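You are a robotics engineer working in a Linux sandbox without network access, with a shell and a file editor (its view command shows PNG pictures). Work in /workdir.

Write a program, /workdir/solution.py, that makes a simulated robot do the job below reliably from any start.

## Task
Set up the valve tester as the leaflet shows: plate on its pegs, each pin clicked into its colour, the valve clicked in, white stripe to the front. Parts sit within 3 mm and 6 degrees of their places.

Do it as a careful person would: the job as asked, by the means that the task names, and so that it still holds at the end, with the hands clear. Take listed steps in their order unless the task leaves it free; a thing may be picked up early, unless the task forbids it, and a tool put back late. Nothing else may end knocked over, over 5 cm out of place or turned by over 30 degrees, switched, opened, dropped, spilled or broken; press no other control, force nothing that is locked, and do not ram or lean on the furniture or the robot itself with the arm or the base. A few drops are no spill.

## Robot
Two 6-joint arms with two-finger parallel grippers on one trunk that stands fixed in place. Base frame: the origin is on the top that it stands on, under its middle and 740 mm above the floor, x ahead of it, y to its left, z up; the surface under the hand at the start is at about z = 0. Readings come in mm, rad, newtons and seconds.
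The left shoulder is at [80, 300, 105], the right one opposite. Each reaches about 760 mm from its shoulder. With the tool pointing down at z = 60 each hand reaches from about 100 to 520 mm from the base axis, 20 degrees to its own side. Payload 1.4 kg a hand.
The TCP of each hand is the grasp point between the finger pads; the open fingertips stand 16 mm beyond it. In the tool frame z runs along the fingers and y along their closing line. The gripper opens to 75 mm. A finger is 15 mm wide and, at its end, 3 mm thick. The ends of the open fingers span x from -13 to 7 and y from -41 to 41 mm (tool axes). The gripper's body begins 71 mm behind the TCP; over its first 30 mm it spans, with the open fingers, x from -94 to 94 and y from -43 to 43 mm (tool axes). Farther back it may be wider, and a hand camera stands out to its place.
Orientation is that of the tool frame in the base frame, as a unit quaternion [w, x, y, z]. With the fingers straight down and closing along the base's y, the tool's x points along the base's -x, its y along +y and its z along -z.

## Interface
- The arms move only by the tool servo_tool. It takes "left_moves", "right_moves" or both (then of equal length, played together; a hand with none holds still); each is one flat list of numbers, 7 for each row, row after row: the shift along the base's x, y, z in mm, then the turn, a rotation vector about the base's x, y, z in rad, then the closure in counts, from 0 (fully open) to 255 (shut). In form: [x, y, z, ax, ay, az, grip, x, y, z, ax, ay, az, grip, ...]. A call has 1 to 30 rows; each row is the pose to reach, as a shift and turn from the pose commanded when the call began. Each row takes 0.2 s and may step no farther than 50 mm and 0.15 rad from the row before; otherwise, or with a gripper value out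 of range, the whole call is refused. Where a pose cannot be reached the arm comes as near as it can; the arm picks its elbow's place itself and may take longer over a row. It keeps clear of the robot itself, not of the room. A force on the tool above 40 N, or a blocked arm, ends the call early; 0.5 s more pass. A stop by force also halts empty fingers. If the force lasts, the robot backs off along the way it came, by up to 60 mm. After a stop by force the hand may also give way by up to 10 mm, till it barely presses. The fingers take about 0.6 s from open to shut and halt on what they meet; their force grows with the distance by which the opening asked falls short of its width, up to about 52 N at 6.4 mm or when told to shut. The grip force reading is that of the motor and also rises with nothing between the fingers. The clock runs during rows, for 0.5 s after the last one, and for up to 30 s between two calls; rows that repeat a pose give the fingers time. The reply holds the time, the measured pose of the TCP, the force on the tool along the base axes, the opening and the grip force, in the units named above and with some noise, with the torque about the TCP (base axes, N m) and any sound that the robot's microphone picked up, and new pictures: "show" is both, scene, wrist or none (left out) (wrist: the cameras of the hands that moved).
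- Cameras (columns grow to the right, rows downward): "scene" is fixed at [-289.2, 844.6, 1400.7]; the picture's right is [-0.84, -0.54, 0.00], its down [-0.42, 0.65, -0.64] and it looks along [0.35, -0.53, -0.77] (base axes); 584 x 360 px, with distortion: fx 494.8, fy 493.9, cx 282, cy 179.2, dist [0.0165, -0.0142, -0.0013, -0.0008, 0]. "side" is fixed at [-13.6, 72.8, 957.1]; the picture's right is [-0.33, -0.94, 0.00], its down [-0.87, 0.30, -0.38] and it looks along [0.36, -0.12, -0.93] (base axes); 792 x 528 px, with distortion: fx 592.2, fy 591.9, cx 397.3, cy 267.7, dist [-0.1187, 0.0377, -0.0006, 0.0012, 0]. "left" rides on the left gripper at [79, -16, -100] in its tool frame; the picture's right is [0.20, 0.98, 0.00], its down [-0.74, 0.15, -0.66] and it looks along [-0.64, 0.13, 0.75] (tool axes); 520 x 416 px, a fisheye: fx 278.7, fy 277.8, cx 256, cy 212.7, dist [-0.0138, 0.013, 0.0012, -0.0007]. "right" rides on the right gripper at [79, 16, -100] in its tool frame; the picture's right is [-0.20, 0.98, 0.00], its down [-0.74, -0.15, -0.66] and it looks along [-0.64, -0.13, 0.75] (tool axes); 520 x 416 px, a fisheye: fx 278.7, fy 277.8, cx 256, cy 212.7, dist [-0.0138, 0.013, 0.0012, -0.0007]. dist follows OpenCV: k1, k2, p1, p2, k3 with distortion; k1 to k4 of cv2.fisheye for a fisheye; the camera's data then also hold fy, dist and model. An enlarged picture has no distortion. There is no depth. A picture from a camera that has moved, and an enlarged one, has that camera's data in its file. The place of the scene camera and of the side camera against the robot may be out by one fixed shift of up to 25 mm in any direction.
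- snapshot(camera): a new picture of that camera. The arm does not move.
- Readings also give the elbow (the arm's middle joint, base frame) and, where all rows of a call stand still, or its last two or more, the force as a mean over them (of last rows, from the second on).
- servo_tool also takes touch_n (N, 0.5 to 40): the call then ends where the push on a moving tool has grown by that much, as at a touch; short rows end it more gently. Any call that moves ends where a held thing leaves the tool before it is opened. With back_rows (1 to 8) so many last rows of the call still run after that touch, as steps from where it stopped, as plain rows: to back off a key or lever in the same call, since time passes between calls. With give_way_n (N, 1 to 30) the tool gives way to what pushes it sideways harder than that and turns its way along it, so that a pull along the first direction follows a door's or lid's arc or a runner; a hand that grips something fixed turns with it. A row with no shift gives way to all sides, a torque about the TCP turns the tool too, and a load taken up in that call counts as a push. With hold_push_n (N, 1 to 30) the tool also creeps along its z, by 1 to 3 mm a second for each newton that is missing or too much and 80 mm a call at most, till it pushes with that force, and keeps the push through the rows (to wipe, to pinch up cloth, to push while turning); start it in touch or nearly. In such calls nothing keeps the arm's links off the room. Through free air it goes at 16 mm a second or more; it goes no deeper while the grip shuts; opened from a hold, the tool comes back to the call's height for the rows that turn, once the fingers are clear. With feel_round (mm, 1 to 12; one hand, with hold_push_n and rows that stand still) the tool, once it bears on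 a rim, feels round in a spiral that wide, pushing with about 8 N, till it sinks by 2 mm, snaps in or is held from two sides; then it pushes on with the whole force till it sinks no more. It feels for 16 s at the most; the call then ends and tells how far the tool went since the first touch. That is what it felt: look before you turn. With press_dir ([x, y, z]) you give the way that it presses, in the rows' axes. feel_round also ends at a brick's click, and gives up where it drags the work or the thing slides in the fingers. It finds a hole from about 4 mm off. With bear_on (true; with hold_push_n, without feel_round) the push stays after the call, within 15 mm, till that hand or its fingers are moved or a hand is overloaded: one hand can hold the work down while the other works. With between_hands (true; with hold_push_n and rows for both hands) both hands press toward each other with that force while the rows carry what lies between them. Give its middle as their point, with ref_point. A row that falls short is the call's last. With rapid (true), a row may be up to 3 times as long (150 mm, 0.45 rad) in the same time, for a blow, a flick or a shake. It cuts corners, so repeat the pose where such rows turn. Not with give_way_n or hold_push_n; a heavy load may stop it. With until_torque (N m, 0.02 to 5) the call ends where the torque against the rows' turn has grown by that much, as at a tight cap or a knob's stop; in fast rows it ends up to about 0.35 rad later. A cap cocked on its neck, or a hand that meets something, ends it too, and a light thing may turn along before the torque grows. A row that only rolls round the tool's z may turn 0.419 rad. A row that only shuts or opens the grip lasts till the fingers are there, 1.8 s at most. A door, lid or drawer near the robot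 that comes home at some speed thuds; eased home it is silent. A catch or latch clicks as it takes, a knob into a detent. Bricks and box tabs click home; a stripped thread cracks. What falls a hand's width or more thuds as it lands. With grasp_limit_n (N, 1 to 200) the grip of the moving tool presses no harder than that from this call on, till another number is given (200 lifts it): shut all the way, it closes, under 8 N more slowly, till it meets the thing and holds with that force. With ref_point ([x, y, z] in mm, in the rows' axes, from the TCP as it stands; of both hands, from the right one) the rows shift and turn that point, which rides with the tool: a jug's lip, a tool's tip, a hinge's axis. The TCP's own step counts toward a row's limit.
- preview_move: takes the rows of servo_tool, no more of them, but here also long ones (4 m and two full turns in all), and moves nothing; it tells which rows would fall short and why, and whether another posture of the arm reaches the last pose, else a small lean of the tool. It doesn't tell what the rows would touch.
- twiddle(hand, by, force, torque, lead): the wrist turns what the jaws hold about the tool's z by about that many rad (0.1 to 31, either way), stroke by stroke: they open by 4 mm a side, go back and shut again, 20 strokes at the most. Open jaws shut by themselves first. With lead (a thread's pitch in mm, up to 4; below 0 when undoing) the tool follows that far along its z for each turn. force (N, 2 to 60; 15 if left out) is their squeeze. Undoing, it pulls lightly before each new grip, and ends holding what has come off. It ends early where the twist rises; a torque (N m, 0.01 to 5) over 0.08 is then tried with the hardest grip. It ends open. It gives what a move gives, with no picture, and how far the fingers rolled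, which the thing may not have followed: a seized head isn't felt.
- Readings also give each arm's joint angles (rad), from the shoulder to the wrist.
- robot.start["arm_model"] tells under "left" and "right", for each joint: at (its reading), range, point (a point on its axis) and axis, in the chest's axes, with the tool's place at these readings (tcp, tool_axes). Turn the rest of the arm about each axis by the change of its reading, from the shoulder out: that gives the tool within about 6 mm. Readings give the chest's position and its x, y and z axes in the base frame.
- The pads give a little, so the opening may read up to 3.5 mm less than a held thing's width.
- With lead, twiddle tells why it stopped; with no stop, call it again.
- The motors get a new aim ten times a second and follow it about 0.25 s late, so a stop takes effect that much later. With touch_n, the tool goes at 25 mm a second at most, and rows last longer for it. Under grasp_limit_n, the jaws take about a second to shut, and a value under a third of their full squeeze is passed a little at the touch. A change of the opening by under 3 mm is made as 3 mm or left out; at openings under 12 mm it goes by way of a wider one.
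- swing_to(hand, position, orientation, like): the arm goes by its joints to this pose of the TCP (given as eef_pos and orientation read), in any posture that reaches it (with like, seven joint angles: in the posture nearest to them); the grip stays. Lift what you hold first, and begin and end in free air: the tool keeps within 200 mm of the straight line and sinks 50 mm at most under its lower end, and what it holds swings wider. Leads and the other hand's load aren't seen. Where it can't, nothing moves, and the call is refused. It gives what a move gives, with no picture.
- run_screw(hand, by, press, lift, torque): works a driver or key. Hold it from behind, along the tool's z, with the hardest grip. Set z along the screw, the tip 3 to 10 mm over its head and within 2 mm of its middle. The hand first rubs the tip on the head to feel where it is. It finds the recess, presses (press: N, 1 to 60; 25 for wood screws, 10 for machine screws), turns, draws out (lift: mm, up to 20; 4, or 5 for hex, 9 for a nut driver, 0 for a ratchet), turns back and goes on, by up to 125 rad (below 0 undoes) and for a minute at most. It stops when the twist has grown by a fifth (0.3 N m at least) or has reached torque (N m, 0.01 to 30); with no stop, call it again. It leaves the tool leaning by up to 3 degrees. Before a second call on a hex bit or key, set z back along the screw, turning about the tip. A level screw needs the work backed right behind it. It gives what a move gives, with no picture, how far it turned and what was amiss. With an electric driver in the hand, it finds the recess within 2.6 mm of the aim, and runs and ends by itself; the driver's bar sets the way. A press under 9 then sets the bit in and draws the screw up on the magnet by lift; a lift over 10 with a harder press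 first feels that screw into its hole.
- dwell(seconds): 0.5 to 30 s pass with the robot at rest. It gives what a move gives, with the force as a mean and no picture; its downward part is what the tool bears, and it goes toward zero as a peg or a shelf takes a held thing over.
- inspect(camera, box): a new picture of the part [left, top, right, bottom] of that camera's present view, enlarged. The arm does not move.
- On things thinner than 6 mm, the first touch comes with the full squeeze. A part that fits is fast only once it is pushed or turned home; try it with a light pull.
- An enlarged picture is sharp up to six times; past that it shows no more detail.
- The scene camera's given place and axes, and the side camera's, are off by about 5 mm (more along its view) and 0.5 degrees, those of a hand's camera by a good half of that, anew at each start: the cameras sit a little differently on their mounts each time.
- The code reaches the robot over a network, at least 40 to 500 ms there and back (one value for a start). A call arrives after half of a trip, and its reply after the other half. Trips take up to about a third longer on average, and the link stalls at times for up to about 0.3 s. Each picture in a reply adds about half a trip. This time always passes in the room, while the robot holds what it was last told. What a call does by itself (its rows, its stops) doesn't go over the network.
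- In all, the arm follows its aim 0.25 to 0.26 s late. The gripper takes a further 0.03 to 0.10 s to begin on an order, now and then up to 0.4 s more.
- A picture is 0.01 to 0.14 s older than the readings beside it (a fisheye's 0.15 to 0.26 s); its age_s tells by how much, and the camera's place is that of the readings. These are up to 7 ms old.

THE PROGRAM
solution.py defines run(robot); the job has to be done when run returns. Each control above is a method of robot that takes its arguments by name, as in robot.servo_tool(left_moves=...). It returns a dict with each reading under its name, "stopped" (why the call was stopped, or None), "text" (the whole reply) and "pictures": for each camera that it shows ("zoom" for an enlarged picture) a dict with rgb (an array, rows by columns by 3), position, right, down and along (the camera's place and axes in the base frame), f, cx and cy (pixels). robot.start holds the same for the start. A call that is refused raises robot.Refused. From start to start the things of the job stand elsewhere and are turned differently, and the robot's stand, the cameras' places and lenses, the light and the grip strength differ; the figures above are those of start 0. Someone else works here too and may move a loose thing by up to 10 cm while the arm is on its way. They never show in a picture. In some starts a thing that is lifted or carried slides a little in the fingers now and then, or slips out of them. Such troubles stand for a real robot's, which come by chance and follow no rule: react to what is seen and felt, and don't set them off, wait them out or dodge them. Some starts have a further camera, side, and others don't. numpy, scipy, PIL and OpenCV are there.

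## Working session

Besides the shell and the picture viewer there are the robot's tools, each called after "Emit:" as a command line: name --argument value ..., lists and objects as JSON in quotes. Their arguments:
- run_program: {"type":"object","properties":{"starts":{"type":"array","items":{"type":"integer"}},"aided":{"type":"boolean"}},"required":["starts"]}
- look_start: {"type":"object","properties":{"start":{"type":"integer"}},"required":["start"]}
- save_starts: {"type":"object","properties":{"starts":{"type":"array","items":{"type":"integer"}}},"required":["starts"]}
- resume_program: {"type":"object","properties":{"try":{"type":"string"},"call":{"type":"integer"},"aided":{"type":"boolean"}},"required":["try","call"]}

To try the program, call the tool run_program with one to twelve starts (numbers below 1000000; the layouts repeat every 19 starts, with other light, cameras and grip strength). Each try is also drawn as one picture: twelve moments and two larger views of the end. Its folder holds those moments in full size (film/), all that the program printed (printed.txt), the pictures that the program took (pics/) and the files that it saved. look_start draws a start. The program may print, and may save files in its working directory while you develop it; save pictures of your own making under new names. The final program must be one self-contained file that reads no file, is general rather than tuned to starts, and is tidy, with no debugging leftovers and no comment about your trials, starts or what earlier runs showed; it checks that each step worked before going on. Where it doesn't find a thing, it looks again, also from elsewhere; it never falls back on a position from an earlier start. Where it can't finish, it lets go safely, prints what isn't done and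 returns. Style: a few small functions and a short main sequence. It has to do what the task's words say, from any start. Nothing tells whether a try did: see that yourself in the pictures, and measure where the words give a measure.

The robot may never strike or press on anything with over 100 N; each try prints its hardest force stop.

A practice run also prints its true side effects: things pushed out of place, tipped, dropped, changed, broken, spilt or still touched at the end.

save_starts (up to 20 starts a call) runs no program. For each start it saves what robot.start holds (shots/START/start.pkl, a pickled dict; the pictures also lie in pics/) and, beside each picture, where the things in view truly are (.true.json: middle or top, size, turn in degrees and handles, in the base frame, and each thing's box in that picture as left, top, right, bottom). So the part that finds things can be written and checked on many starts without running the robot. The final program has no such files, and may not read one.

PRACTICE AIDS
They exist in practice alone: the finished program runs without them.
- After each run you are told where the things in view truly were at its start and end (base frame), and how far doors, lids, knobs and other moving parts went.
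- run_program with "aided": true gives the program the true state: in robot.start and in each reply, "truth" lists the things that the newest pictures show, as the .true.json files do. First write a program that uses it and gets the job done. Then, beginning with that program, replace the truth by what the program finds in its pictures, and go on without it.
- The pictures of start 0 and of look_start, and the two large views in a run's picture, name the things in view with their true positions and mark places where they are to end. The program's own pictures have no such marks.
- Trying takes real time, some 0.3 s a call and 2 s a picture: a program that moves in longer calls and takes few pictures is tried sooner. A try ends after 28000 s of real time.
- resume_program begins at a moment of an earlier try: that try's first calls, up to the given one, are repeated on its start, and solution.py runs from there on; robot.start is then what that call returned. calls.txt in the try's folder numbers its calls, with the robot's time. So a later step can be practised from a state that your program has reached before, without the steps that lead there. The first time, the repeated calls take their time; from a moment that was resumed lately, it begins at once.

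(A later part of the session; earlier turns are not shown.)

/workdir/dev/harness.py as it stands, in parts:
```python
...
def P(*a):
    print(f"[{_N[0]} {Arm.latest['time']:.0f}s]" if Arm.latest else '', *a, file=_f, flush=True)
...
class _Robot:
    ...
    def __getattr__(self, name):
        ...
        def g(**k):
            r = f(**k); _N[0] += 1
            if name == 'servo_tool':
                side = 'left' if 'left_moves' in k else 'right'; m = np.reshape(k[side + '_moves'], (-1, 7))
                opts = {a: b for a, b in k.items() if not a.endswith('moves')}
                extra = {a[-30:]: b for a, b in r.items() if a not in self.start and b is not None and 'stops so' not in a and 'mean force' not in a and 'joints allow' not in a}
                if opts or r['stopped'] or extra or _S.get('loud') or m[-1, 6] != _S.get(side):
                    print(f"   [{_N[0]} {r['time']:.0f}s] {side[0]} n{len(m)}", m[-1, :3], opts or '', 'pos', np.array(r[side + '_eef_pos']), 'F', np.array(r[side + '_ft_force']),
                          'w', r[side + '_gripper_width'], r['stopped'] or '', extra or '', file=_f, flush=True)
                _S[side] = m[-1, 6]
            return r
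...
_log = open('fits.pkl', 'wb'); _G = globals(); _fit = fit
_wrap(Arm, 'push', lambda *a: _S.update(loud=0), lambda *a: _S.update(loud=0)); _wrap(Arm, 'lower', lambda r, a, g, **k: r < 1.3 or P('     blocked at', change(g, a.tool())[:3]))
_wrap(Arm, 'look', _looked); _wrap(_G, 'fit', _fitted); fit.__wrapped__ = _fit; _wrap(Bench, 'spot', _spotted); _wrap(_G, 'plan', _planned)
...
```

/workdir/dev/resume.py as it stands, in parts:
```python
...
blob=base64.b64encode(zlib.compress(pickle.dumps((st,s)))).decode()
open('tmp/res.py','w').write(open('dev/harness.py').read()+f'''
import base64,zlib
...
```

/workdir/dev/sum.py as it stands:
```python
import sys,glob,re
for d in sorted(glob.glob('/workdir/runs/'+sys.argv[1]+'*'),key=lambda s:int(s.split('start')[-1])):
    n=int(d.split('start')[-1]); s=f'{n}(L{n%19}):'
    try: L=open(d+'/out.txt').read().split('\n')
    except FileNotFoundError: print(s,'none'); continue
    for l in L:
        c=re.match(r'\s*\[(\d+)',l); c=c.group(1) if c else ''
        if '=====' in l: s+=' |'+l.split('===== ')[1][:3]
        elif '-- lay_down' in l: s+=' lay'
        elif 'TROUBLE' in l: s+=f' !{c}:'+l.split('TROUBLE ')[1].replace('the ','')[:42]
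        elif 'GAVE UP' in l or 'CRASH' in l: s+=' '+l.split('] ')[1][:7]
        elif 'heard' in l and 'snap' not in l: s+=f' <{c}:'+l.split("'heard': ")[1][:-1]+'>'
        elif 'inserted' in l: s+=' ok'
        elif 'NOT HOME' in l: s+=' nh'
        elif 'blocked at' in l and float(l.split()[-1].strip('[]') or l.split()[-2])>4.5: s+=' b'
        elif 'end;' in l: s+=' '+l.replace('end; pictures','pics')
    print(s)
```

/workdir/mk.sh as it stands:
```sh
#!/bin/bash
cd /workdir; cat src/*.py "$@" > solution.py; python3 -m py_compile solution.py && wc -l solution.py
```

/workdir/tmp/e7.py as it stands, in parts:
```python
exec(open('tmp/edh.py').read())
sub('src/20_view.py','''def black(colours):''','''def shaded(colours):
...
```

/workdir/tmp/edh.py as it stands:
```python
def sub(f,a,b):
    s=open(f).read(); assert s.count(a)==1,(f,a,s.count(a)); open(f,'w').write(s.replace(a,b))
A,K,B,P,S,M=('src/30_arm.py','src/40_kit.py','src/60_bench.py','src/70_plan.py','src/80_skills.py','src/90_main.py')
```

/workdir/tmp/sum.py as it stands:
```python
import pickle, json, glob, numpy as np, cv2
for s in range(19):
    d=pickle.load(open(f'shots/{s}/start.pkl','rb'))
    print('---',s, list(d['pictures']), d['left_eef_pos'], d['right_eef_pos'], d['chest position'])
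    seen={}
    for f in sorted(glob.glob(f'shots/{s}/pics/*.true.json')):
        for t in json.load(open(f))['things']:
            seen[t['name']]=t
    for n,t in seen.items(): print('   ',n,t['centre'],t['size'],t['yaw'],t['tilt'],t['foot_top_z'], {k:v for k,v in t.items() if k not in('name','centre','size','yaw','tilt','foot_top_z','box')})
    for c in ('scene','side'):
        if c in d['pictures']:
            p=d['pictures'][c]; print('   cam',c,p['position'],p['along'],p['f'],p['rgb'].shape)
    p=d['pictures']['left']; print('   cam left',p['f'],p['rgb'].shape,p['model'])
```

```bash
cd /workdir && grep -v "preview ref" runs/035_start267/out.txt | sed -n '/===== yellow/,/===== black/p' | cut -c1-180 | grep -v better
```

```text
[310 490s] ===== yellow pin
   [313 499s] r n3 [0. 0. 0.]  pos [ 290.8 -166.   127.3] F [2.  3.7 1.4] w 74.7  
[316 505s]   STUDY yellow pin v75 0.76 [ 304.4 -186.8   17.6] z-axis [75. 66. -0.] hd 41
[321 505s] plan yellow pin 2.6s right tool z [ 19.  17. -97.] x [-73. -64. -26.] grip [-12.    0.  -15.2] rest [ 228.5 -162.7   17. ]
[321 505s] -- pick
   [322 512s] r n3 [0. 0. 0.]  pos [ 314.9 -202.   137. ] F [1.3 0.7 0.4] w 20.8  
[326 516s]   fit look_again [77] 0.55 moved [-4.1  2.8 -0.3 -0.   0.   2. ]
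[331 522s]   fit look_again [78] 0.64 moved [ 0.7 -0.1  0.2 -0.   0.  -0.4]
   [334 528s] r n3 [0. 0. 0.] {'grasp_limit_n': 20} pos [ 309.9 -180.5   33.5] F [0.1 0.2 2.9] w 2.9  
   [336 531s] r n3 [0. 0. 0.] {'grasp_limit_n': 200} pos [ 305.8 -182.8   62.3] F [ 0.3  0.7 -1.2] w 2.6  
[336 531s] -- lay_down
[352 554s] -- let_go
   [353 555s] r n3 [0. 0. 0.]  pos [ 249.5 -159.8   30.6] F [-1.4 -2.4  9.5] w 25.4  
   [357 563s] r n3 [0. 0. 0.]  pos [ 262.3 -176.5  137. ] F [-0.2  0.4 -2.1] w 75.0  
[360 569s]   STUDY yellow pin v79 0.81 [ 232.3 -165.    17. ] z-axis [-70.  71.   0.] hd 135
[415 569s] plan yellow pin 0.6s right tool z [ 30. -30. -91.] x [ 64. -65.  42.] grip [-12.    0.   18.6] rest None
[415 569s] -- pick
   [416 580s] r n3 [0. 0. 0.]  pos [ 219.1 -173.5  142.5] F [0.2 0.2 1.1] w 21.0  
[420 588s]   fit look_again [81] 0.69 moved [-1.4 -0.4 -0.1  0.   0.  -0.3]
[423 590s]   fit look_again [82] 0.79 moved [-1.1  0.1  0.   0.   0.  -0.1]
   [432 601s] r n3 [0. 0. 0.] {'grasp_limit_n': 20} pos [ 223.  -128.7   24.5] F [-3.5  4.7 12.1] w 11.5  
   [434 605s] r n3 [0. 0. 0.] {'grasp_limit_n': 200} pos [ 213.2 -135.3   37.8] F [-0.7 -0.7 -1.6] w 11.0  
[434 605s] -- insert
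[439 617s] -- line_up
[444 622s]   fit measure ['l85 0.98 [-0.   0.4  0.2]', 86] 0.67 moved [-1.4 -1.2  0.7 -0.6  0.8 -0.1]
[444 622s]      off [-1.7 -2.1 31.1  0.7 -1.5 -0. ]
[447 624s]   fit measure ['l87 0.88 [-0.   0.6  0.1]', 88] 0.69 moved [-0.   0.3 -0.1  0.   0.   0. ]
[447 624s]      off [-0.7 -0.8 20.2 -0.5 -0.3 -0. ]
[452 631s]      blocked at [ 5.1  6.1 10.6]
[453 634s] -- line_up
[459 639s]   fit measure ['l89 0.96 [0.1 0.4 0.2]', 90] 0.73 moved [ 1.1  0.1  0.1 -0.  -0.3 -0.1]
[459 639s]      off [ 1.5  0.5 31.8 -0.1 -0.6  0. ]
[463 642s]   fit measure ['l91 0.96 [ 0.4 -0.8 -0.4]', 92] 0.73 moved [-0.1  0.1 -0.8  0.   0.1  0. ]
[463 642s]      off [-0.  -1.3 20.2 -0.4  0.2 -0.1]
[467 646s]   fit measure ['l93 0.95 [-0.   0.5  0.2]', 94] 0.71 moved [-0.3 -0.2  0.3 -0.1  0.1 -0. ]
[467 646s]      off [-0.7  0.2 21.  -0.1  0.2  0. ]
[475 657s]      blocked at [3.  1.3 6.5]
[480 660s]   fit measure ['l95 0.85 [0.8 0.5 0.1]', 96] 0.67 moved [-1.8 -0.8  0.4 -1.2  2.2  0. ]
[480 660s]      off [ 1.6  0.1 13.9 -1.7  3.  -0.7]
[481 664s] -- line_up
[487 669s]   fit measure ['l97 0.98 [-0.6 -1.  -0.2]', 98] 0.69 moved [ 0.3  0.2  0.3 -0.3  0.7  0. ]
[487 669s]      off [ 0.8 -0.8 30.2 -0.3  0.5 -0.1]
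[491 672s]   fit measure ['l99 0.91 [ 0.1 -0.8 -0.3]', 100] 0.69 moved [ 0.9  0.4 -0.   0.1 -0.2 -0. ]
[491 672s]      off [ 0.   0.6 19.3 -0.5  0.4  0.2]
[499 683s]      blocked at [2.3 1.7 3.8]
[504 687s]   fit measure ['l101 0.87 [ 0.1 -0.7 -0.5]', 102] 0.59 moved [-1.1 -0.7  0.1 -0.9  1.6 -0. ]
[504 687s]      off [ 1.2  0.5  6.3 -1.3  0.9  0.1]
[504 687s] -- let_go
   [505 689s] r n3 [0. 0. 0.]  pos [279.8 -31.2 140.2] F [0.7 1.5 0.5] w 34.1  
[509 692s]   fit in_place [103, 104] 0.65 moved [ 1.2  0.9  5.8 -0.4  0.3 -0.1]
[509 692s] NOT HOME  [ 1.   0.9  7.2 -0.2  2.1 -0.1]
   [513 704s] r n3 [0. 0. 0.]  pos [284.2 -50.2 233.7] F [-3.1 -2.2 -3.5] w 74.9  
[516 709s]   STUDY yellow pin v105 0.77 [287.  -42.4 105.2] z-axis [  4.   0. 100.] hd 29
[516 709s]   seen black pin v105 0.34 [316.9 -75.1  85. ] z-axis [-100.    0.   -0.] hd 180
[517 709s] plan yellow pin 0.3s right tool z [ 34.  20. -92.] x [-81. -44. -39.] grip [-4.2  0.  25. ] rest None
[517 709s] -- pick
   [518 714s] r n3 [0. 0. 0.]  pos [316.1 -27.4 225.4] F [-1.5 -1.2 -1.1] w 21.1  
[522 720s]   fit look_again [107] 0.82 moved [-0.7  1.3 -0.2 -0.  -0.   0. ]
[525 723s]   fit look_again [108] 0.80 moved [-0.2 -0.1  0.1 -0.  -0.   0. ]
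   [530 730s] r n3 [0. 0. 0.] {'grasp_limit_n': 200} pos [293.7 -23.7 136.9] F [1.2 1.7 2.4] w 10.9  
   [532 733s] r n3 [0. 0. 0.] {'grasp_limit_n': 200} pos [292.7 -24.8 169.7] F [-1.8 -3.1 -1.5] w 10.9  
[532 733s] -- insert
[537 741s] -- line_up
[541 745s]   fit measure ['l111 0.98 [0.  0.6 0.3]', 'r112 0.98 [ 0.1 -0.3  0.2]'] 0.66 moved [-0.1 -0.5 -0.4 -0.4  1.6 -0. ]
[541 745s]      off [ 0.   0.1 29.2 -0.7  4.1 -0.2]
[545 748s]   fit measure ['l113 0.97 [ 0.2 -0.6 -0.3]', 'r114 0.96 [-0.2  0.   0. ]'] 0.71 moved [ 0.1  0.3 -0.3  0.1  0.   0. ]
[545 748s]      off [ 0.2 -0.1 21.5 -0.  -0.  -0. ]
   [556 761s] r n5 [-10.3 -10.1 -12.5]  pos [282.9 -22.5 125.6] F [-0.2  0.8 11.5] w 10.9  {'heard': 'snap'}
[557 763s] -- let_go
   [558 764s] r n3 [0. 0. 0.]  pos [287.9 -23.3 129.5] F [-0.7 -1.5 -1.8] w 33.9  
[562 768s]   fit in_place [115, 116] 0.72 moved [-0.4  0.3  0.5  0.7 -0.5  0.1]
[562 768s] inserted snap [-0.4  0.3  0.5  0.7 -0.7  0. ]
[562 768s] ===== green pin
   [565 776s] r n3 [0. 0. 0.]  pos [ 257.2 -118.8  139.7] F [-0.4 -0.4  0.9] w 74.9  
[568 782s]   STUDY green pin v117 0.85 [ 273.9 -136.9   16.7] z-axis [-53. -85.   0.] hd -122
[570 782s] plan green pin 3.8s right tool z [ 18.  62. -77.] x [-22. -73. -64.] grip [-11.1   2.4  -3. ] rest [ 229.  -137.7   17. ]
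[570 782s] -- pick
   [571 791s] r n3 [0. 0. 0.]  pos [ 285.8 -150.2  131.3] F [-0.3  0.7  0.9] w 21.3  
[576 798s]   fit look_again [119] 0.62 moved [-4.3  1.3 -0.1  0.  -0.   1.1]
[579 801s]   fit look_again [120] 0.56 moved [-1.4  1.2  0.2 -0.   0.  -0.1]
   [582 806s] r n3 [0. 0. 0.] {'grasp_limit_n': 20} pos [ 284.2 -116.1   38.5] F [ 0.1 -1.1  3.6] w 2.9  
   [584 810s] r n3 [0. 0. 0.] {'grasp_limit_n': 200} pos [ 285.4 -118.4   67.8] F [-0.5 -0.7 -1.9] w 2.6  
[584 810s] -- lay_down
[600 836s]      blocked at [ 1.7 -0.7  4.2]
[600 836s] -- let_go
   [601 837s] r n3 [0. 0. 0.]  pos [ 234.7 -124.6   27.5] F [-1.6  1.1  4.5] w 25.4  
   [605 846s] r n3 [0. 0. 0.]  pos [ 210.7 -132.5  137.2] F [-0.9 -0.1 -2.3] w 74.4  
[608 852s]   STUDY green pin v121 0.82 [ 233.5 -135.4   16.9] z-axis [-72.  70.   0.] hd 136
[683 852s] plan green pin 0.7s right tool z [ 30. -29. -91.] x [ 65. -63.  42.] grip [-12.    0.   18.6] rest None
[683 852s] -- pick
   [684 865s] r n3 [0. 0. 0.]  pos [ 246.3 -153.9  143.4] F [-0.2  0.7  0.6] w 20.5  
[688 872s]   fit look_again [123] 0.85 moved [-4.2 -0.1 -0.1  0.   0.  -0.5]
[691 874s]   fit look_again [124] 0.81 moved [ 0.  -0.  -0.1 -0.  -0.  -0. ]
[700 886s]      blocked at [2.9 0.4 3.5]
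[709 897s]      blocked at [ 1.1 -0.2  3.2]
   [710 899s] r n3 [0. 0. 0.] {'grasp_limit_n': 20} pos [ 220.5 -100.5   25.4] F [-0.6 -0.5  6. ] w 11.5  
   [712 902s] r n3 [0. 0. 0.] {'grasp_limit_n': 200} pos [ 216.3 -101.2   49.3] F [-0.2  0.6 -1. ] w 11.0  
[712 902s] -- insert
[717 914s] -- line_up
[722 919s]   fit measure ['l127 0.99 [0.  0.3 0.2]', 128] 0.66 moved [-1.7 -2.5  0.4 -2.   1.9 -0.2]
[722 919s]      off [-3.3 -4.  29.2 -1.   0.7 -0.3]
[726 922s]   fit measure ['l129 0.98 [-0.   0.5  0.2]', 130] 0.68 moved [-0.3 -0.4  0.1 -0.2  0.3 -0. ]
[726 922s]      off [ 0.2 -0.4 21.  -0.1  0.2  0.1]
[734 933s]      blocked at [2.5 2.8 6.6]
[739 937s]   fit measure ['l131 0.89 [ 0.6 -0.5 -0.6]', 132] 0.51 moved [-1.2 -1.   1.3 -0.7  0.7  0. ]
[739 937s]      off [ 0.5  1.3 11.8 -1.8  1.9  0.1]
[740 941s] -- line_up
[746 946s]   fit measure ['l133 0.99 [-0.7  0.2  0.4]', 134] 0.67 moved [ 0.7  0.5 -0.7 -0.4  0.3 -0. ]
[746 946s]      off [ 0.5  1.  28.3 -1.5  1.3  0.1]
[749 948s]   fit measure ['l135 0.98 [-0.1  0.3  0.2]', 136] 0.65 moved [-0.  -0.2 -0.2  0.1 -0.2 -0. ]
[749 948s]      off [-0.1 -0.3 21.5 -0.2 -0.3  0. ]
[757 959s]      blocked at [2.8 2.  5.9]
[762 962s]   fit measure ['l137 0.84 [ 0.8 -0.5 -0.6]', 138] 0.47 moved [-1.1 -0.9  0.4 -1.1  1.2  0. ]
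[762 962s]      off [ 0.9  1.3  6.4 -0.9  0.9  0.1]
[762 962s] -- let_go
   [763 964s] r n3 [0. 0. 0.]  pos [336.7  -9.6 142.8] F [-0.4  0.   1. ] w 34.1  
[767 968s]   fit in_place [139, 140] 0.69 moved [-0.2 -0.   6.3 -0.1 -0.5 -0. ]
[767 968s] NOT HOME  [ 0.1  0.1  7.3 -0.8 -0.2  0. ]
   [771 980s] r n3 [0. 0. 0.]  pos [344.1 -28.8 236.4] F [-2.4 -1.9 -2.5] w 75.0  
[774 983s]   STUDY green pin v141 0.80 [338.9 -17.1 104.6] z-axis [  0.   0. 100.] hd 44
[774 983s] plan green pin 0.2s right tool z [ 30.  29. -91.] x [-65. -63. -42.] grip [-4.2  0.  25. ] rest None
[774 983s] -- pick
   [775 990s] r n3 [0. 0. 0.]  pos [316.5 -16.4 234.9] F [2.7 2.8 3. ] w 20.6  
[779 996s]   fit look_again [143] 0.76 moved [-1.8 -1.4 -0.8 -0.  -0.   0. ]
[781 998s]   fit look_again [144] 0.81 moved [ 0.3  0.7  0.2 -0.  -0.   0. ]
   [785 1004s] r n3 [0. 0. 0.] {'grasp_limit_n': 200} pos [346.1  -1.7 137.5] F [2.7 3.7 1.1] w 10.9  
   [787 1007s] r n3 [0. 0. 0.] {'grasp_limit_n': 200} pos [346.9  -1.8 178.9] F [-1.5 -1.8 -2.7] w 10.9  
[787 1007s] -- insert
[793 1018s] -- line_up
[797 1021s]   fit measure ['l147 0.99 [ 0.4 -0.6 -0.1]', 'r148 0.99 [-0.2 -0.5  0.7]'] 0.68 moved [ 0.6 -0.2  0.3 -0.1  0.  -0. ]
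[797 1021s]      off [ 0.5  0.2 30.3 -0.3  0.2 -0.1]
[801 1024s]   fit measure ['l149 0.98 [-0.2  0.5  0.3]', 'r150 0.96 [-0.  -0.3  0.2]'] 0.69 moved [ 0.1 -0.1  0.  -0.1  0.  -0. ]
[801 1024s]      off [-0.1 -0.2 21.1  0.  -0.2 -0.1]
   [814 1039s] r n5 [-10.1  -8.8 -14.3]  pos [339.    1.6 124.2] F [ 0.4 -0.8 12.1] w 10.9  {'heard': 'snap'}
[815 1041s] -- let_go
   [816 1042s] r n3 [0. 0. 0.]  pos [343.    1.8 128.4] F [ 0.   0.3 -1.5] w 33.9  
[820 1046s]   fit in_place [151, 152] 0.71 moved [-0.3  0.9 -0.4  0.  -0.1  0.1]
[820 1046s] inserted snap [-0.2  0.9  0.2 -0.1 -0.6  0.1]
[820 1046s] ===== black pin
```

Emit:
run_program --starts '[270,271,272,273,274,275,276,277,278,279,280,281]'

```text
start 270: the program ran to its end; ended at 787 s after 535 calls; force stops 0; side effects: none; picture: runs/036_start270/film.png
truly, at the start (base frame, mm): punched test plate middle [349.0, 298.0, 21.0], turned 18.0 degrees; red pin middle [292.0, -205.0, 34.0], turned -90.0 degrees; blue pin middle [342.0, -230.0, 34.0], turned -90.0 degrees; black pin middle [292.0, -255.0, 34.0], turned -90.0 degrees; green pin middle [274.0, -175.0, 17.0], turned 38.0 degrees; yellow pin middle [342.0, -180.0, 34.0], turned -90.0 degrees; red based valve middle [422.0, -200.0, 67.0], turned -65.0 degrees; card valve tester middle [362.0, 25.0, 58.0], turned -90.0 degrees; blue job board middle [357.0, 25.0, 16.0], turned -90.0 degrees; valve tester leaflet middle [612.0, 24.0, 133.0], turned -90.0 degrees
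truly, at the end (base frame, mm): punched test plate middle [324.0, 25.0, 105.0], turned -90.0 degrees; red pin middle [350.0, 90.0, 101.0], turned -73.0 degrees; blue pin middle [298.0, 64.0, 101.0], turned -57.0 degrees; black pin middle [298.0, 12.0, 101.0], turned -88.0 degrees; green pin middle [350.0, -14.0, 101.0], turned -89.0 degrees; yellow pin middle [298.0, -40.0, 101.0], turned -88.0 degrees; red based valve middle [412.0, -53.0, 135.0], turned -90.0 degrees; card valve tester middle [362.0, 25.0, 58.0], turned -90.0 degrees; blue job board middle [357.0, 25.0, 16.0], turned -90.0 degrees; valve tester leaflet middle [612.0, 24.0, 133.0], turned -90.0 degrees
Setback: the right arm falls short.

start 271: the program ran to its end; ended at 736 s after 471 calls; force stops 0; side effects: none; picture: runs/036_start271/film.png
truly, at the start (base frame, mm): punched test plate middle [305.0, 271.0, 21.0], turned -162.0 degrees; red pin middle [242.0, -205.0, 34.0], turned -90.0 degrees; blue pin middle [292.0, -230.0, 34.0], turned -90.0 degrees; black pin middle [242.0, -255.0, 34.0], turned -90.0 degrees; green pin middle [242.0, -155.0, 34.0], turned -90.0 degrees; yellow pin middle [292.0, -180.0, 34.0], turned -90.0 degrees; red based valve middle [372.0, -200.0, 67.0], turned -65.0 degrees; card valve tester middle [312.0, 25.0, 58.0], turned -90.0 degrees; blue job board middle [307.0, 25.0, 16.0], turned -90.0 degrees; valve tester leaflet middle [564.0, 32.0, 133.0], turned -88.0 degrees
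truly, at the end (base frame, mm): punched test plate middle [274.0, 25.0, 105.0], turned -90.0 degrees; red pin middle [300.0, 90.0, 101.0], turned -31.0 degrees; blue pin middle [248.0, 64.0, 101.0], turned -16.0 degrees; black pin middle [248.0, 12.0, 101.0], turned -120.0 degrees; green pin middle [300.0, -14.0, 101.0], turned -75.0 degrees; yellow pin middle [248.0, -40.0, 101.0], turned -75.0 degrees; red based valve middle [362.0, -53.0, 135.0], turned -91.0 degrees; card valve tester middle [312.0, 25.0, 58.0], turned -90.0 degrees; blue job board middle [307.0, 25.0, 16.0], turned -90.0 degrees; valve tester leaflet middle [564.0, 32.0, 133.0], turned -88.0 degrees

start 272: the program ran to its end; ended at 924 s after 562 calls; force stops 0; side effects: none; picture: runs/036_start272/film.png
truly, at the start (base frame, mm): punched test plate middle [357.0, 287.0, 21.0], turned -86.0 degrees; red pin middle [292.0, -205.0, 34.0], turned -90.0 degrees; blue pin middle [339.0, -251.0, 17.0], turned 6.0 degrees; black pin middle [292.0, -255.0, 34.0], turned -90.0 degrees; green pin middle [292.0, -155.0, 34.0], turned -90.0 degrees; yellow pin middle [342.0, -180.0, 34.0], turned -90.0 degrees; red based valve middle [422.0, -200.0, 67.0], turned -65.0 degrees; card valve tester middle [362.0, 25.0, 58.0], turned -90.0 degrees; blue job board middle [357.0, 25.0, 16.0], turned -90.0 degrees; valve tester leaflet middle [623.0, 28.0, 133.0], turned -91.0 degrees
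truly, at the end (base frame, mm): punched test plate middle [324.0, 25.0, 105.0], turned -90.0 degrees; red pin middle [350.0, 90.0, 101.0], turned -59.0 degrees; blue pin middle [298.0, 64.0, 101.0], turned 148.0 degrees; black pin middle [298.0, 12.0, 101.0], turned -59.0 degrees; green pin middle [350.0, -14.0, 101.0], turned -74.0 degrees; yellow pin middle [298.0, -40.0, 101.0], turned -74.0 degrees; red based valve middle [412.0, -53.0, 135.0], turned -90.0 degrees; card valve tester middle [362.0, 25.0, 58.0], turned -90.0 degrees; blue job board middle [357.0, 25.0, 16.0], turned -90.0 degrees; valve tester leaflet middle [623.0, 28.0, 133.0], turned -91.0 degrees

start 273: the program ran to its end; ended at 768 s after 581 calls; force stops 0; side effects: none; picture: runs/036_start273/film.png
truly, at the start (base frame, mm): punched test plate middle [307.0, 287.0, 21.0], turned -86.0 degrees; red pin middle [242.0, -205.0, 34.0], turned -90.0 degrees; blue pin middle [292.0, -230.0, 34.0], turned -90.0 degrees; black pin middle [242.0, -255.0, 34.0], turned -90.0 degrees; green pin middle [242.0, -155.0, 34.0], turned -90.0 degrees; yellow pin middle [278.0, -187.0, 17.0], turned -35.0 degrees; red based valve middle [372.0, -200.0, 67.0], turned -65.0 degrees; card valve tester middle [312.0, 25.0, 58.0], turned -90.0 degrees; valve tester leaflet middle [575.0, 49.0, 133.0], turned -89.0 degrees; blue job board middle [307.0, 25.0, 16.0], turned -90.0 degrees
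truly, at the end (base frame, mm): punched test plate middle [274.0, 25.0, 105.0], turned -90.0 degrees; red pin middle [300.0, 90.0, 101.0], turned -43.0 degrees; blue pin middle [248.0, 64.0, 101.0], turned -43.0 degrees; black pin middle [248.0, 12.0, 101.0], turned -59.0 degrees; green pin middle [300.0, -14.0, 101.0], turned -74.0 degrees; yellow pin middle [248.0, -40.0, 101.0], turned -139.0 degrees; red based valve middle [362.0, -53.0, 135.0], turned -91.0 degrees; card valve tester middle [312.0, 25.0, 58.0], turned -90.0 degrees; blue job board middle [307.0, 25.0, 16.0], turned -90.0 degrees; valve tester leaflet middle [575.0, 49.0, 133.0], turned -89.0 degrees

start 274: the program ran to its end; ended at 709 s after 466 calls; force stops 0; side effects: none; picture: runs/036_start274/film.png
truly, at the start (base frame, mm): punched test plate middle [357.0, 237.0, 21.0], turned -86.0 degrees; red pin middle [292.0, -255.0, 34.0], turned -90.0 degrees; blue pin middle [342.0, -280.0, 34.0], turned -90.0 degrees; black pin middle [292.0, -305.0, 34.0], turned -90.0 degrees; green pin middle [292.0, -205.0, 34.0], turned -90.0 degrees; yellow pin middle [342.0, -230.0, 34.0], turned -90.0 degrees; red based valve middle [422.0, -250.0, 67.0], turned -65.0 degrees; card valve tester middle [362.0, -25.0, 58.0], turned -90.0 degrees; blue job board middle [357.0, -25.0, 16.0], turned -90.0 degrees; valve tester leaflet middle [610.0, -25.0, 133.0], turned -90.0 degrees
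truly, at the end (base frame, mm): punched test plate middle [324.0, -25.0, 105.0], turned -90.0 degrees; red pin middle [350.0, 40.0, 101.0], turned -91.0 degrees; blue pin middle [298.0, 14.0, 101.0], turned -76.0 degrees; black pin middle [298.0, -38.0, 101.0], turned -91.0 degrees; green pin middle [350.0, -64.0, 101.0], turned -91.0 degrees; yellow pin middle [298.0, -90.0, 101.0], turned -91.0 degrees; red based valve middle [412.0, -103.0, 135.0], turned -90.0 degrees; card valve tester middle [362.0, -25.0, 58.0], turned -90.0 degrees; blue job board middle [357.0, -25.0, 16.0], turned -90.0 degrees; valve tester leaflet middle [610.0, -25.0, 133.0], turned -90.0 degrees
Setback: the plate is not where it was.

start 275: the program ran to its end; ended at 1003 s after 656 calls; force stops 1, the hardest at 40 N; side effects: none; picture: runs/036_start275/film.png
truly, at the start (base frame, mm): punched test plate middle [307.0, 187.0, 21.0], turned -86.0 degrees; red pin middle [242.0, -305.0, 34.0], turned -90.0 degrees; blue pin middle [292.0, -330.0, 34.0], turned -90.0 degrees; black pin middle [242.0, -355.0, 34.0], turned -90.0 degrees; green pin middle [257.0, -241.0, 17.0], turned 69.0 degrees; yellow pin middle [292.0, -280.0, 34.0], turned -90.0 degrees; red based valve middle [372.0, -300.0, 67.0], turned -65.0 degrees; card valve tester middle [312.0, -75.0, 58.0], turned -90.0 degrees; blue job board middle [307.0, -75.0, 16.0], turned -90.0 degrees; valve tester leaflet middle [560.0, -75.0, 133.0], turned -90.0 degrees
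truly, at the end (base frame, mm): punched test plate middle [274.0, -75.0, 105.0], turned -90.0 degrees; red pin middle [300.0, -10.0, 101.0], turned -90.0 degrees; blue pin middle [248.0, -36.0, 101.0], turned -90.0 degrees; black pin middle [248.0, -88.0, 101.0], turned -90.0 degrees; green pin middle [300.0, -114.0, 101.0], turned -168.0 degrees; yellow pin middle [248.0, -140.0, 101.0], turned -89.0 degrees; red based valve middle [362.0, -153.0, 135.0], turned -90.0 degrees; card valve tester middle [312.0, -75.0, 58.0], turned -90.0 degrees; blue job board middle [307.0, -75.0, 16.0], turned -90.0 degrees; valve tester leaflet middle [560.0, -75.0, 133.0], turned -90.0 degrees
Setback: the right arm stopped: stopped in row 4 (right hand): the force on the tool passed its limit at 40 N (the readings are from after the stop); the commanded pose is now the measured one.

start 276: the program ran to its end; ended at 938 s after 662 calls; force stops 0; side effects: none; picture: runs/036_start276/film.png
truly, at the start (base frame, mm): punched test plate middle [307.0, 237.0, 21.0], turned -86.0 degrees; red pin middle [257.0, -243.0, 17.0], turned 128.0 degrees; blue pin middle [276.0, -284.0, 17.0], turned -32.0 degrees; black pin middle [242.0, -305.0, 34.0], turned -90.0 degrees; green pin middle [242.0, -205.0, 34.0], turned -90.0 degrees; yellow pin middle [292.0, -230.0, 34.0], turned -90.0 degrees; red based valve middle [372.0, -250.0, 67.0], turned -65.0 degrees; card valve tester middle [312.0, -25.0, 58.0], turned -90.0 degrees; blue job board middle [307.0, -25.0, 16.0], turned -90.0 degrees; valve tester leaflet middle [563.0, -28.0, 133.0], turned -91.0 degrees
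truly, at the end (base frame, mm): punched test plate middle [274.0, -25.0, 105.0], turned -90.0 degrees; red pin middle [300.0, 40.0, 101.0], turned -147.0 degrees; blue pin middle [248.0, 14.0, 101.0], turned -164.0 degrees; black pin middle [248.0, -38.0, 101.0], turned -89.0 degrees; green pin middle [300.0, -64.0, 101.0], turned -89.0 degrees; yellow pin middle [248.0, -90.0, 101.0], turned -74.0 degrees; red based valve middle [362.0, -103.0, 135.0], turned -89.0 degrees; card valve tester middle [312.0, -25.0, 58.0], turned -90.0 degrees; blue job board middle [307.0, -25.0, 16.0], turned -90.0 degrees; valve tester leaflet middle [563.0, -28.0, 133.0], turned -91.0 degrees

start 277: the program ran to its end; ended at 892 s after 587 calls; force stops 0; side effects: none; picture: runs/036_start277/film.png
truly, at the start (base frame, mm): punched test plate middle [357.0, 187.0, 21.0], turned -86.0 degrees; red pin middle [292.0, -305.0, 34.0], turned -90.0 degrees; blue pin middle [342.0, -330.0, 34.0], turned -90.0 degrees; black pin middle [299.0, -336.0, 17.0], turned 33.0 degrees; green pin middle [302.0, -266.0, 17.0], turned -9.0 degrees; yellow pin middle [342.0, -280.0, 34.0], turned -90.0 degrees; red based valve middle [422.0, -300.0, 67.0], turned -62.0 degrees; card valve tester middle [362.0, -75.0, 58.0], turned -90.0 degrees; blue job board middle [357.0, -75.0, 16.0], turned -90.0 degrees; valve tester leaflet middle [614.0, -49.0, 133.0], turned -90.0 degrees
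truly, at the end (base frame, mm): punched test plate middle [324.0, -75.0, 105.0], turned -90.0 degrees; red pin middle [350.0, -10.0, 101.0], turned -89.0 degrees; blue pin middle [298.0, -36.0, 101.0], turned -89.0 degrees; black pin middle [298.0, -88.0, 101.0], turned 170.0 degrees; green pin middle [350.0, -114.0, 101.0], turned 146.0 degrees; yellow pin middle [298.0, -140.0, 101.0], turned -90.0 degrees; red based valve middle [412.0, -153.0, 135.0], turned -90.0 degrees; card valve tester middle [362.0, -75.0, 58.0], turned -90.0 degrees; blue job board middle [357.0, -75.0, 16.0], turned -90.0 degrees; valve tester leaflet middle [614.0, -49.0, 133.0], turned -90.0 degrees

start 278: the program ran to its end; ended at 899 s after 633 calls; force stops 0; side effects: none; picture: runs/036_start278/film.png
truly, at the start (base frame, mm): punched test plate middle [307.0, 287.0, 21.0], turned -86.0 degrees; red pin middle [242.0, -205.0, 34.0], turned -90.0 degrees; blue pin middle [276.0, -245.0, 17.0], turned 36.0 degrees; black pin middle [227.0, -264.0, 17.0], turned -102.0 degrees; green pin middle [242.0, -155.0, 34.0], turned -90.0 degrees; yellow pin middle [292.0, -180.0, 34.0], turned -90.0 degrees; red based valve middle [372.0, -200.0, 67.0], turned -65.0 degrees; card valve tester middle [312.0, 25.0, 58.0], turned -90.0 degrees; valve tester leaflet middle [564.0, 50.0, 133.0], turned -91.0 degrees; blue job board middle [307.0, 25.0, 16.0], turned -90.0 degrees
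truly, at the end (base frame, mm): punched test plate middle [274.0, 26.0, 105.0], turned -90.0 degrees; red pin middle [300.0, 90.0, 101.0], turned -91.0 degrees; blue pin middle [248.0, 64.0, 101.0], turned -164.0 degrees; black pin middle [248.0, 12.0, 101.0], turned 178.0 degrees; green pin middle [300.0, -14.0, 101.0], turned -76.0 degrees; yellow pin middle [248.0, -40.0, 101.0], turned -77.0 degrees; red based valve middle [362.0, -53.0, 135.0], turned -92.0 degrees; card valve tester middle [312.0, 25.0, 58.0], turned -90.0 degrees; blue job board middle [307.0, 25.0, 16.0], turned -90.0 degrees; valve tester leaflet middle [564.0, 50.0, 133.0], turned -91.0 degrees

start 279: the program ran to its end; ended at 741 s after 544 calls; force stops 0; side effects: none; picture: runs/036_start279/film.png
truly, at the start (base frame, mm): punched test plate middle [357.0, 287.0, 21.0], turned -86.0 degrees; red pin middle [292.0, -205.0, 34.0], turned -90.0 degrees; blue pin middle [342.0, -230.0, 34.0], turned -90.0 degrees; black pin middle [282.0, -265.0, 17.0], turned -97.0 degrees; green pin middle [292.0, -155.0, 34.0], turned -90.0 degrees; yellow pin middle [342.0, -180.0, 34.0], turned -90.0 degrees; red based valve middle [422.0, -200.0, 67.0], turned -65.0 degrees; card valve tester middle [362.0, 25.0, 58.0], turned -90.0 degrees; blue job board middle [357.0, 25.0, 16.0], turned -90.0 degrees; valve tester leaflet middle [625.0, 53.0, 133.0], turned -91.0 degrees
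truly, at the end (base frame, mm): punched test plate middle [324.0, 25.0, 105.0], turned -90.0 degrees; red pin middle [350.0, 90.0, 101.0], turned -74.0 degrees; blue pin middle [298.0, 64.0, 101.0], turned -58.0 degrees; black pin middle [298.0, 12.0, 101.0], turned -77.0 degrees; green pin middle [350.0, -14.0, 101.0], turned -74.0 degrees; yellow pin middle [298.0, -40.0, 101.0], turned -88.0 degrees; red based valve middle [412.0, -53.0, 135.0], turned -90.0 degrees; card valve tester middle [362.0, 25.0, 58.0], turned -90.0 degrees; blue job board middle [357.0, 25.0, 16.0], turned -90.0 degrees; valve tester leaflet middle [625.0, 53.0, 133.0], turned -91.0 degrees

start 280: the program ran to its end; ended at 954 s after 657 calls; force stops 0; side effects: none; picture: runs/036_start280/film.png
truly, at the start (base frame, mm): punched test plate middle [294.0, 288.0, 21.0], turned -168.0 degrees; red pin middle [242.0, -205.0, 34.0], turned -90.0 degrees; blue pin middle [292.0, -230.0, 34.0], turned -90.0 degrees; black pin middle [259.0, -258.0, 17.0], turned 6.0 degrees; green pin middle [264.0, -140.0, 17.0], turned 21.0 degrees; yellow pin middle [292.0, -180.0, 34.0], turned -90.0 degrees; red based valve middle [372.0, -200.0, 67.0], turned -65.0 degrees; card valve tester middle [312.0, 25.0, 58.0], turned -90.0 degrees; blue job board middle [307.0, 25.0, 16.0], turned -90.0 degrees; valve tester leaflet middle [563.0, 0.0, 133.0], turned -89.0 degrees
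truly, at the end (base frame, mm): punched test plate middle [274.0, 25.0, 105.0], turned -90.0 degrees; red pin middle [300.0, 90.0, 101.0], turned -91.0 degrees; blue pin middle [248.0, 64.0, 101.0], turned -90.0 degrees; black pin middle [248.0, 12.0, 101.0], turned -116.0 degrees; green pin middle [300.0, -14.0, 101.0], turned -169.0 degrees; yellow pin middle [248.0, -40.0, 101.0], turned -62.0 degrees; red based valve middle [362.0, -53.0, 135.0], turned -90.0 degrees; card valve tester middle [312.0, 25.0, 58.0], turned -90.0 degrees; blue job board middle [307.0, 25.0, 16.0], turned -90.0 degrees; valve tester leaflet middle [563.0, 0.0, 133.0], turned -89.0 degrees

start 281: the program ran to its end; ended at 801 s after 530 calls; force stops 0; side effects: none; picture: runs/036_start281/film.png
truly, at the start (base frame, mm): punched test plate middle [364.0, 248.0, 21.0], turned 104.0 degrees; red pin middle [292.0, -255.0, 34.0], turned -90.0 degrees; blue pin middle [342.0, -280.0, 34.0], turned -90.0 degrees; black pin middle [292.0, -305.0, 34.0], turned -90.0 degrees; green pin middle [292.0, -205.0, 34.0], turned -90.0 degrees; yellow pin middle [341.0, -215.0, 17.0], turned 145.0 degrees; red based valve middle [422.0, -250.0, 67.0], turned -65.0 degrees; card valve tester middle [362.0, -25.0, 58.0], turned -90.0 degrees; blue job board middle [357.0, -25.0, 16.0], turned -90.0 degrees; valve tester leaflet middle [619.0, -9.0, 133.0], turned -92.0 degrees
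truly, at the end (base frame, mm): punched test plate middle [324.0, -25.0, 105.0], turned -90.0 degrees; red pin middle [350.0, 40.0, 101.0], turned -91.0 degrees; blue pin middle [298.0, 14.0, 101.0], turned -76.0 degrees; black pin middle [298.0, -38.0, 101.0], turned -91.0 degrees; green pin middle [350.0, -64.0, 101.0], turned -92.0 degrees; yellow pin middle [298.0, -90.0, 101.0], turned 169.0 degrees; red based valve middle [412.0, -103.0, 135.0], turned -90.0 degrees; card valve tester middle [362.0, -25.0, 58.0], turned -90.0 degrees; blue job board middle [357.0, -25.0, 16.0], turned -90.0 degrees; valve tester leaflet middle [619.0, -9.0, 133.0], turned -92.0 degrees
```

```bash
cd /workdir; python3 dev/sum.py 036
```

```text
270(L4): |pla ok |blu ok |red ok |yel ok |gre !322:right arm falls short nh ok |bla ok |val ok [535 787s] pics 128 cpu 104
271(L5): |pla ok |blu ok |red b ok |yel ok |gre ok |bla ok |val ok [471 736s] pics 103 cpu 94
272(L6): |pla ok |blu lay nh ok |red ok |yel ok |gre ok |bla ok |val ok [562 924s] pics 139 cpu 111
273(L7): |pla ok |blu ok |red ok |yel lay nh ok |gre ok |bla ok |val ok [581 768s] pics 121 cpu 104
274(L8): |pla !56:plate is not where it was ok |blu ok |red ok |yel ok |gre ok |bla ok |val ok [466 709s] pics 113 cpu 105
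275(L9): |pla ok |blu ok |red ok |yel nh <338:'pop'> ok |gre lay nh ok |bla !562:right arm stopped: stopped in row 4 (right <563:'pop'> ok |val ok [656 1003s] pics 146 cpu 113
276(L10): |pla ok |blu lay nh ok |red lay nh ok |yel ok |gre ok |bla ok |val ok [662 938s] pics 146 cpu 134
277(L11): |pla ok |blu ok |red ok |yel ok |gre lay nh ok |bla lay nh ok |val ok [587 892s] pics 141 cpu 128
278(L12): |pla ok |blu nh ok |red ok |yel ok |gre ok |bla lay nh ok |val ok [633 898s] pics 135 cpu 121
279(L13): |pla ok |blu ok |red ok |yel ok |gre ok |bla lay nh ok |val ok [544 741s] pics 120 cpu 98
280(L14): |pla ok |blu ok |red b ok |yel ok |gre lay nh ok |bla lay nh ok |val ok [657 954s] pics 145 cpu 126
281(L15): |pla ok |blu ok |red ok |yel lay nh ok |gre ok |bla ok |val ok [530 801s] pics 121 cpu 102
```

```bash
cd /workdir && grep -v "preview ref" runs/036_start275/out.txt | sed -n '/===== yellow/,/===== green/p' | cut -c1-180 | grep -v better | sed -n 12,40p; sed -n 290,312p runs/036_start275/calls.txt; ls runs/036_start275 | grep -v "^[vo][0-9]"; echo; grep -v "preview ref" runs/036_start270/out.txt | grep -B12 -A8 "falls short" | cut -c1-200
```

```text
[262 408s] -- insert
[267 418s] -- line_up
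[272 424s]   fit measure ['l62 0.96 [-0.1  0.6  0.5]', 'r63 0.98 [-0.1  0.5 -0.2]'] 0.63 moved [-0.5 -0.1  0.2 -0.   0.2  0. ]
[272 424s]      off [-0.4  0.1 30.8  0.   0.2 -0.4]
[276 427s]   fit measure ['l64 0.94 [ 0.2 -0.6 -0.3]', 'r65 0.88 [ 0.4  0.4 -0.7]'] 0.63 moved [ 0.   0.1 -0.1  0.1 -0.1  0. ]
[276 427s]      off [-0.4 -0.6 20.6  0.  -0.  -0.1]
[298 453s]   fit measure ['l66 0.65 [ 1.1  0.4 -1.5]', 'r67 0.60 [ 0.7 -0.1  0. ]'] 0.44 moved [-0.4 -0.1 -2.2 -0.3  0.5  0. ]
[298 453s]      off [-0.5 -0.6 -2.2 -0.6  0.6  0.2]
[298 453s] -- let_go
   [299 456s] r n3 [0. 0. 0.]  pos [ 246.4 -137.7  125.6] F [ 0.9 -0.4 -2.2] w 33.9  
[303 460s]   fit in_place [68, 69] 0.67 moved [-0.7 -0.2  0.8  0.  -0.1 -0. ]
[303 460s] NOT HOME  [-0.7 -0.2  0.8  0.  -0.1 -0. ]
   [306 468s] r n3 [0. 0. 0.]  pos [ 244.2 -156.9  231.6] F [ 0.7 -0.1 -2.7] w 74.9  
[309 473s]   STUDY yellow pin v70 0.79 [ 240.5 -136.9   98.2] z-axis [ -0.  -0. 100.] hd 0
[326 473s] plan yellow pin 0.4s right tool z [ 42.   0. -91.] x [-91.  -1. -42.] grip [-4.2  0.  25. ] rest None
[326 473s] -- pick
   [327 483s] r n3 [0. 0. 0.]  pos [ 265.2 -149.3  198.2] F [-1.8 -0.9 -0.7] w 21.0  
[331 492s]   fit look_again [72] 0.86 moved [ 1.1  0.4 -0.  -0.  -0.   0. ]
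[334 495s]   fit look_again [73] 0.82 moved [-0.  -0.6  0.2  0.  -0.   0. ]
   [337 499s] r n3 [0. 0. 0.] {'grasp_limit_n': 200} pos [ 245.6 -135.5  124.9] F [2.1 1.5 2.2] w 10.8  
   [338 502s] r n8 [-0. -0. 38.]  pos [ 246.3 -134.6  158. ] F [-1.4 -0.3 -2.8] w 10.8  {'heard': 'pop'}
   [339 503s] r n3 [0. 0. 0.] {'grasp_limit_n': 200} pos [ 246.4 -134.5  158.1] F [-0.4 -0.9 -2.9] w 10.8  
[339 503s] -- insert
[344 511s] -- line_up
[348 515s]   fit measure ['l76 0.87 [ 0.4 -0.6 -0.2]', 'r77 0.91 [-0.5 -0.1  0.1]'] 0.73 moved [ 0.2  0.1  1.2 -0.1  0.9  0. ]
[348 515s]      off [-0.7  1.5 33.3 -0.2  1.5  0.2]
[352 519s]   fit measure ['l78 0.88 [ 0.1 -0.5 -0.4]', 'r79 0.90 [-0.1 -0.  -0.2]'] 0.73 moved [ 0.1  0.1  0.1 -0.1  0.   0. ]
[352 519s]      off [ 0.7 -0.  22.2  0.2  0.1  0.1]
   [361 531s] r n5 [-9.6 -7.2 -8.3]  pos [ 242.2 -136.2  123.1] F [ 2.1  1.1 10.1] w 10.8  {'heard': 'snap'}
290 444.0 s preview_move
291 445.7 s servo_tool
292 446.0 s preview_move
293 447.7 s servo_tool
294 447.9 s preview_move
295 449.7 s servo_tool
296 452.8 s servo_tool
297 453.1 s inspect
298 453.6 s inspect
299 455.6 s servo_tool
300 457.3 s servo_tool
301 459.5 s servo_tool
302 459.7 s inspect
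303 460.1 s inspect
304 465.0 s servo_tool
305 467.0 s servo_tool
306 468.5 s servo_tool
307 468.8 s inspect
308 473.3 s servo_tool
309 473.5 s inspect
310 476.9 s preview_move
311 477.1 s preview_move
312 477.4 s preview_move
cal.pkl
calls.txt
film
film.png
fits.pkl
out.txt
pics
plan159.pkl
plan230.pkl
plan309.pkl
plan373.pkl
plan402.pkl
plan452.pkl
plan48.pkl
plan504.pkl
plan606.pkl
plan89.pkl
printed.txt
solution.py
start.pkl
trouble562.pkl

[278 436s] plan green pin 0.3s right tool z [ 52. -16. -84.] x [ 80. -25.  54.] grip [-11.7  -2.   20.3] rest None
[278 436s] -- pick
   [279 442s] r n3 [0. 0. 0.]  pos [ 280.9 -208.5  132.5] F [-0.8  0.8  0.9] w 20.9  
[283 450s]   fit look_again [73] 0.77 moved [ 0.   3.8  0.   0.  -0.  -0. ]
[286 452s]   fit look_again [74] 0.80 moved [-0.5  0.1  0.2 -0.  -0.   0.1]
[295 463s]      blocked at [ 3.7 -1.   3. ]
[305 475s]      blocked at [3.1 0.2 2.6]
[315 488s]      blocked at [4.1 1.7 2.5]
   [316 490s] r n3 [0. 0. 0.] {'grasp_limit_n': 20} pos [ 266.8 -160.4   34.7] F [-0.8 -0.3  3.4] w 11.5  
   [318 494s] r n3 [0. 0. 0.] {'grasp_limit_n': 200} pos [ 261.9 -163.7   60.3] F [ 1.2  0.5 -0.7] w 11.0  
[318 494s] -- insert
   [322 501s] r n30 [  56.2 -124.3  174. ]  pos [ 268.2 -167.3   80.6] F [-1.  -0.4 -2.2] w 11.0  {'proached as far as the arm can': 'row 2 (row 2: the arm would meet the other arm; short by 6.0 mm an
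[322 501s] TROUBLE the right arm falls short
[322 501s] -- back_off
   [323 502s] r n7 [ 0.1  0.2 30. ]  pos [ 268.4 -167.6   80.6] F [-0.9 -0.4 -2.1] w 11.0  {'proached as far as the arm can': 'row 1 (row 1: the arm would meet the other arm; short by 5.0 mm and 0.0 r
[325 509s] -- insert
[330 521s] -- line_up
[334 525s]   fit measure ['l78 0.99 [ 0.5 -0.  -0.1]', 'r79 0.97 [-0.6  0.7 -0.5]'] 0.56 moved [ 0.8 -1.9 -0.3 -2.3 -0.7 -0. ]
[334 525s]   fit measure better 0.62 moved [ 1.2 -4.1  0.7 -2.1 -0.7  0. ]
[334 525s]      off [ 2.6 -4.5 30.8 -2.3 -0.3 -0.1]
[337 527s]   fit measure ['l80 0.99 [-0.7  0.4  0.2]', 81] 0.67 moved [ 0.  -0.4 -0.6  1.1  0.3  0. ]
```

```bash
cd /workdir && python3 - <<'E'
exec(open('tmp/edh.py').read())
sub('dev/harness.py',"""            if name == 'servo_tool':
""","""            if name != 'servo_tool' and (r.get('heard') or 'heard' in r['text']): P('  heard in', name, r.get('heard'), r['text'][:300])
            if name == 'servo_tool':
""")
sub('dev/harness.py',"lambda *a: _S.update(loud=0), lambda *a: _S.update(loud=0))","lambda *a: _S.update(loud=0), lambda *a: _S.update(loud=1))")
E
python3 dev/resume.py 036_start275 plan230 "b.parts[4].name='x'; b.done+=[]; globals()['install']=(lambda f: lambda b,p: f(b,p) if p is b.parts[3] else None)(install)"
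```

```text
1551 solution.py
```

Emit:
resume_program --try "036_start275" --call 230

```text
start 275: the program ran to its end; ended at 552 s after 140 calls; force stops 0; side effects: none; picture: runs/037_start275/film.png
truly, at the start (base frame, mm): punched test plate middle [307.0, 187.0, 21.0], turned -86.0 degrees; red pin middle [242.0, -305.0, 34.0], turned -90.0 degrees; blue pin middle [292.0, -330.0, 34.0], turned -90.0 degrees; black pin middle [242.0, -355.0, 34.0], turned -90.0 degrees; green pin middle [257.0, -241.0, 17.0], turned 69.0 degrees; yellow pin middle [292.0, -280.0, 34.0], turned -90.0 degrees; red based valve middle [372.0, -300.0, 67.0], turned -65.0 degrees; card valve tester middle [312.0, -75.0, 58.0], turned -90.0 degrees; blue job board middle [307.0, -75.0, 16.0], turned -90.0 degrees; valve tester leaflet middle [560.0, -75.0, 133.0], turned -90.0 degrees
truly, at the end (base frame, mm): punched test plate middle [274.0, -75.0, 105.0], turned -90.0 degrees; red pin middle [300.0, -10.0, 101.0], turned -90.0 degrees; blue pin middle [248.0, -36.0, 101.0], turned -90.0 degrees; black pin middle [242.0, -355.0, 34.0], turned -90.0 degrees; green pin middle [259.0, -239.0, 17.0], turned 35.0 degrees; yellow pin middle [248.0, -140.0, 101.0], turned -89.0 degrees; red based valve middle [372.0, -300.0, 67.0], turned -65.0 degrees; card valve tester middle [312.0, -75.0, 58.0], turned -90.0 degrees; blue job board middle [307.0, -75.0, 16.0], turned -90.0 degrees; valve tester leaflet middle [560.0, -75.0, 133.0], turned -90.0 degrees
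```

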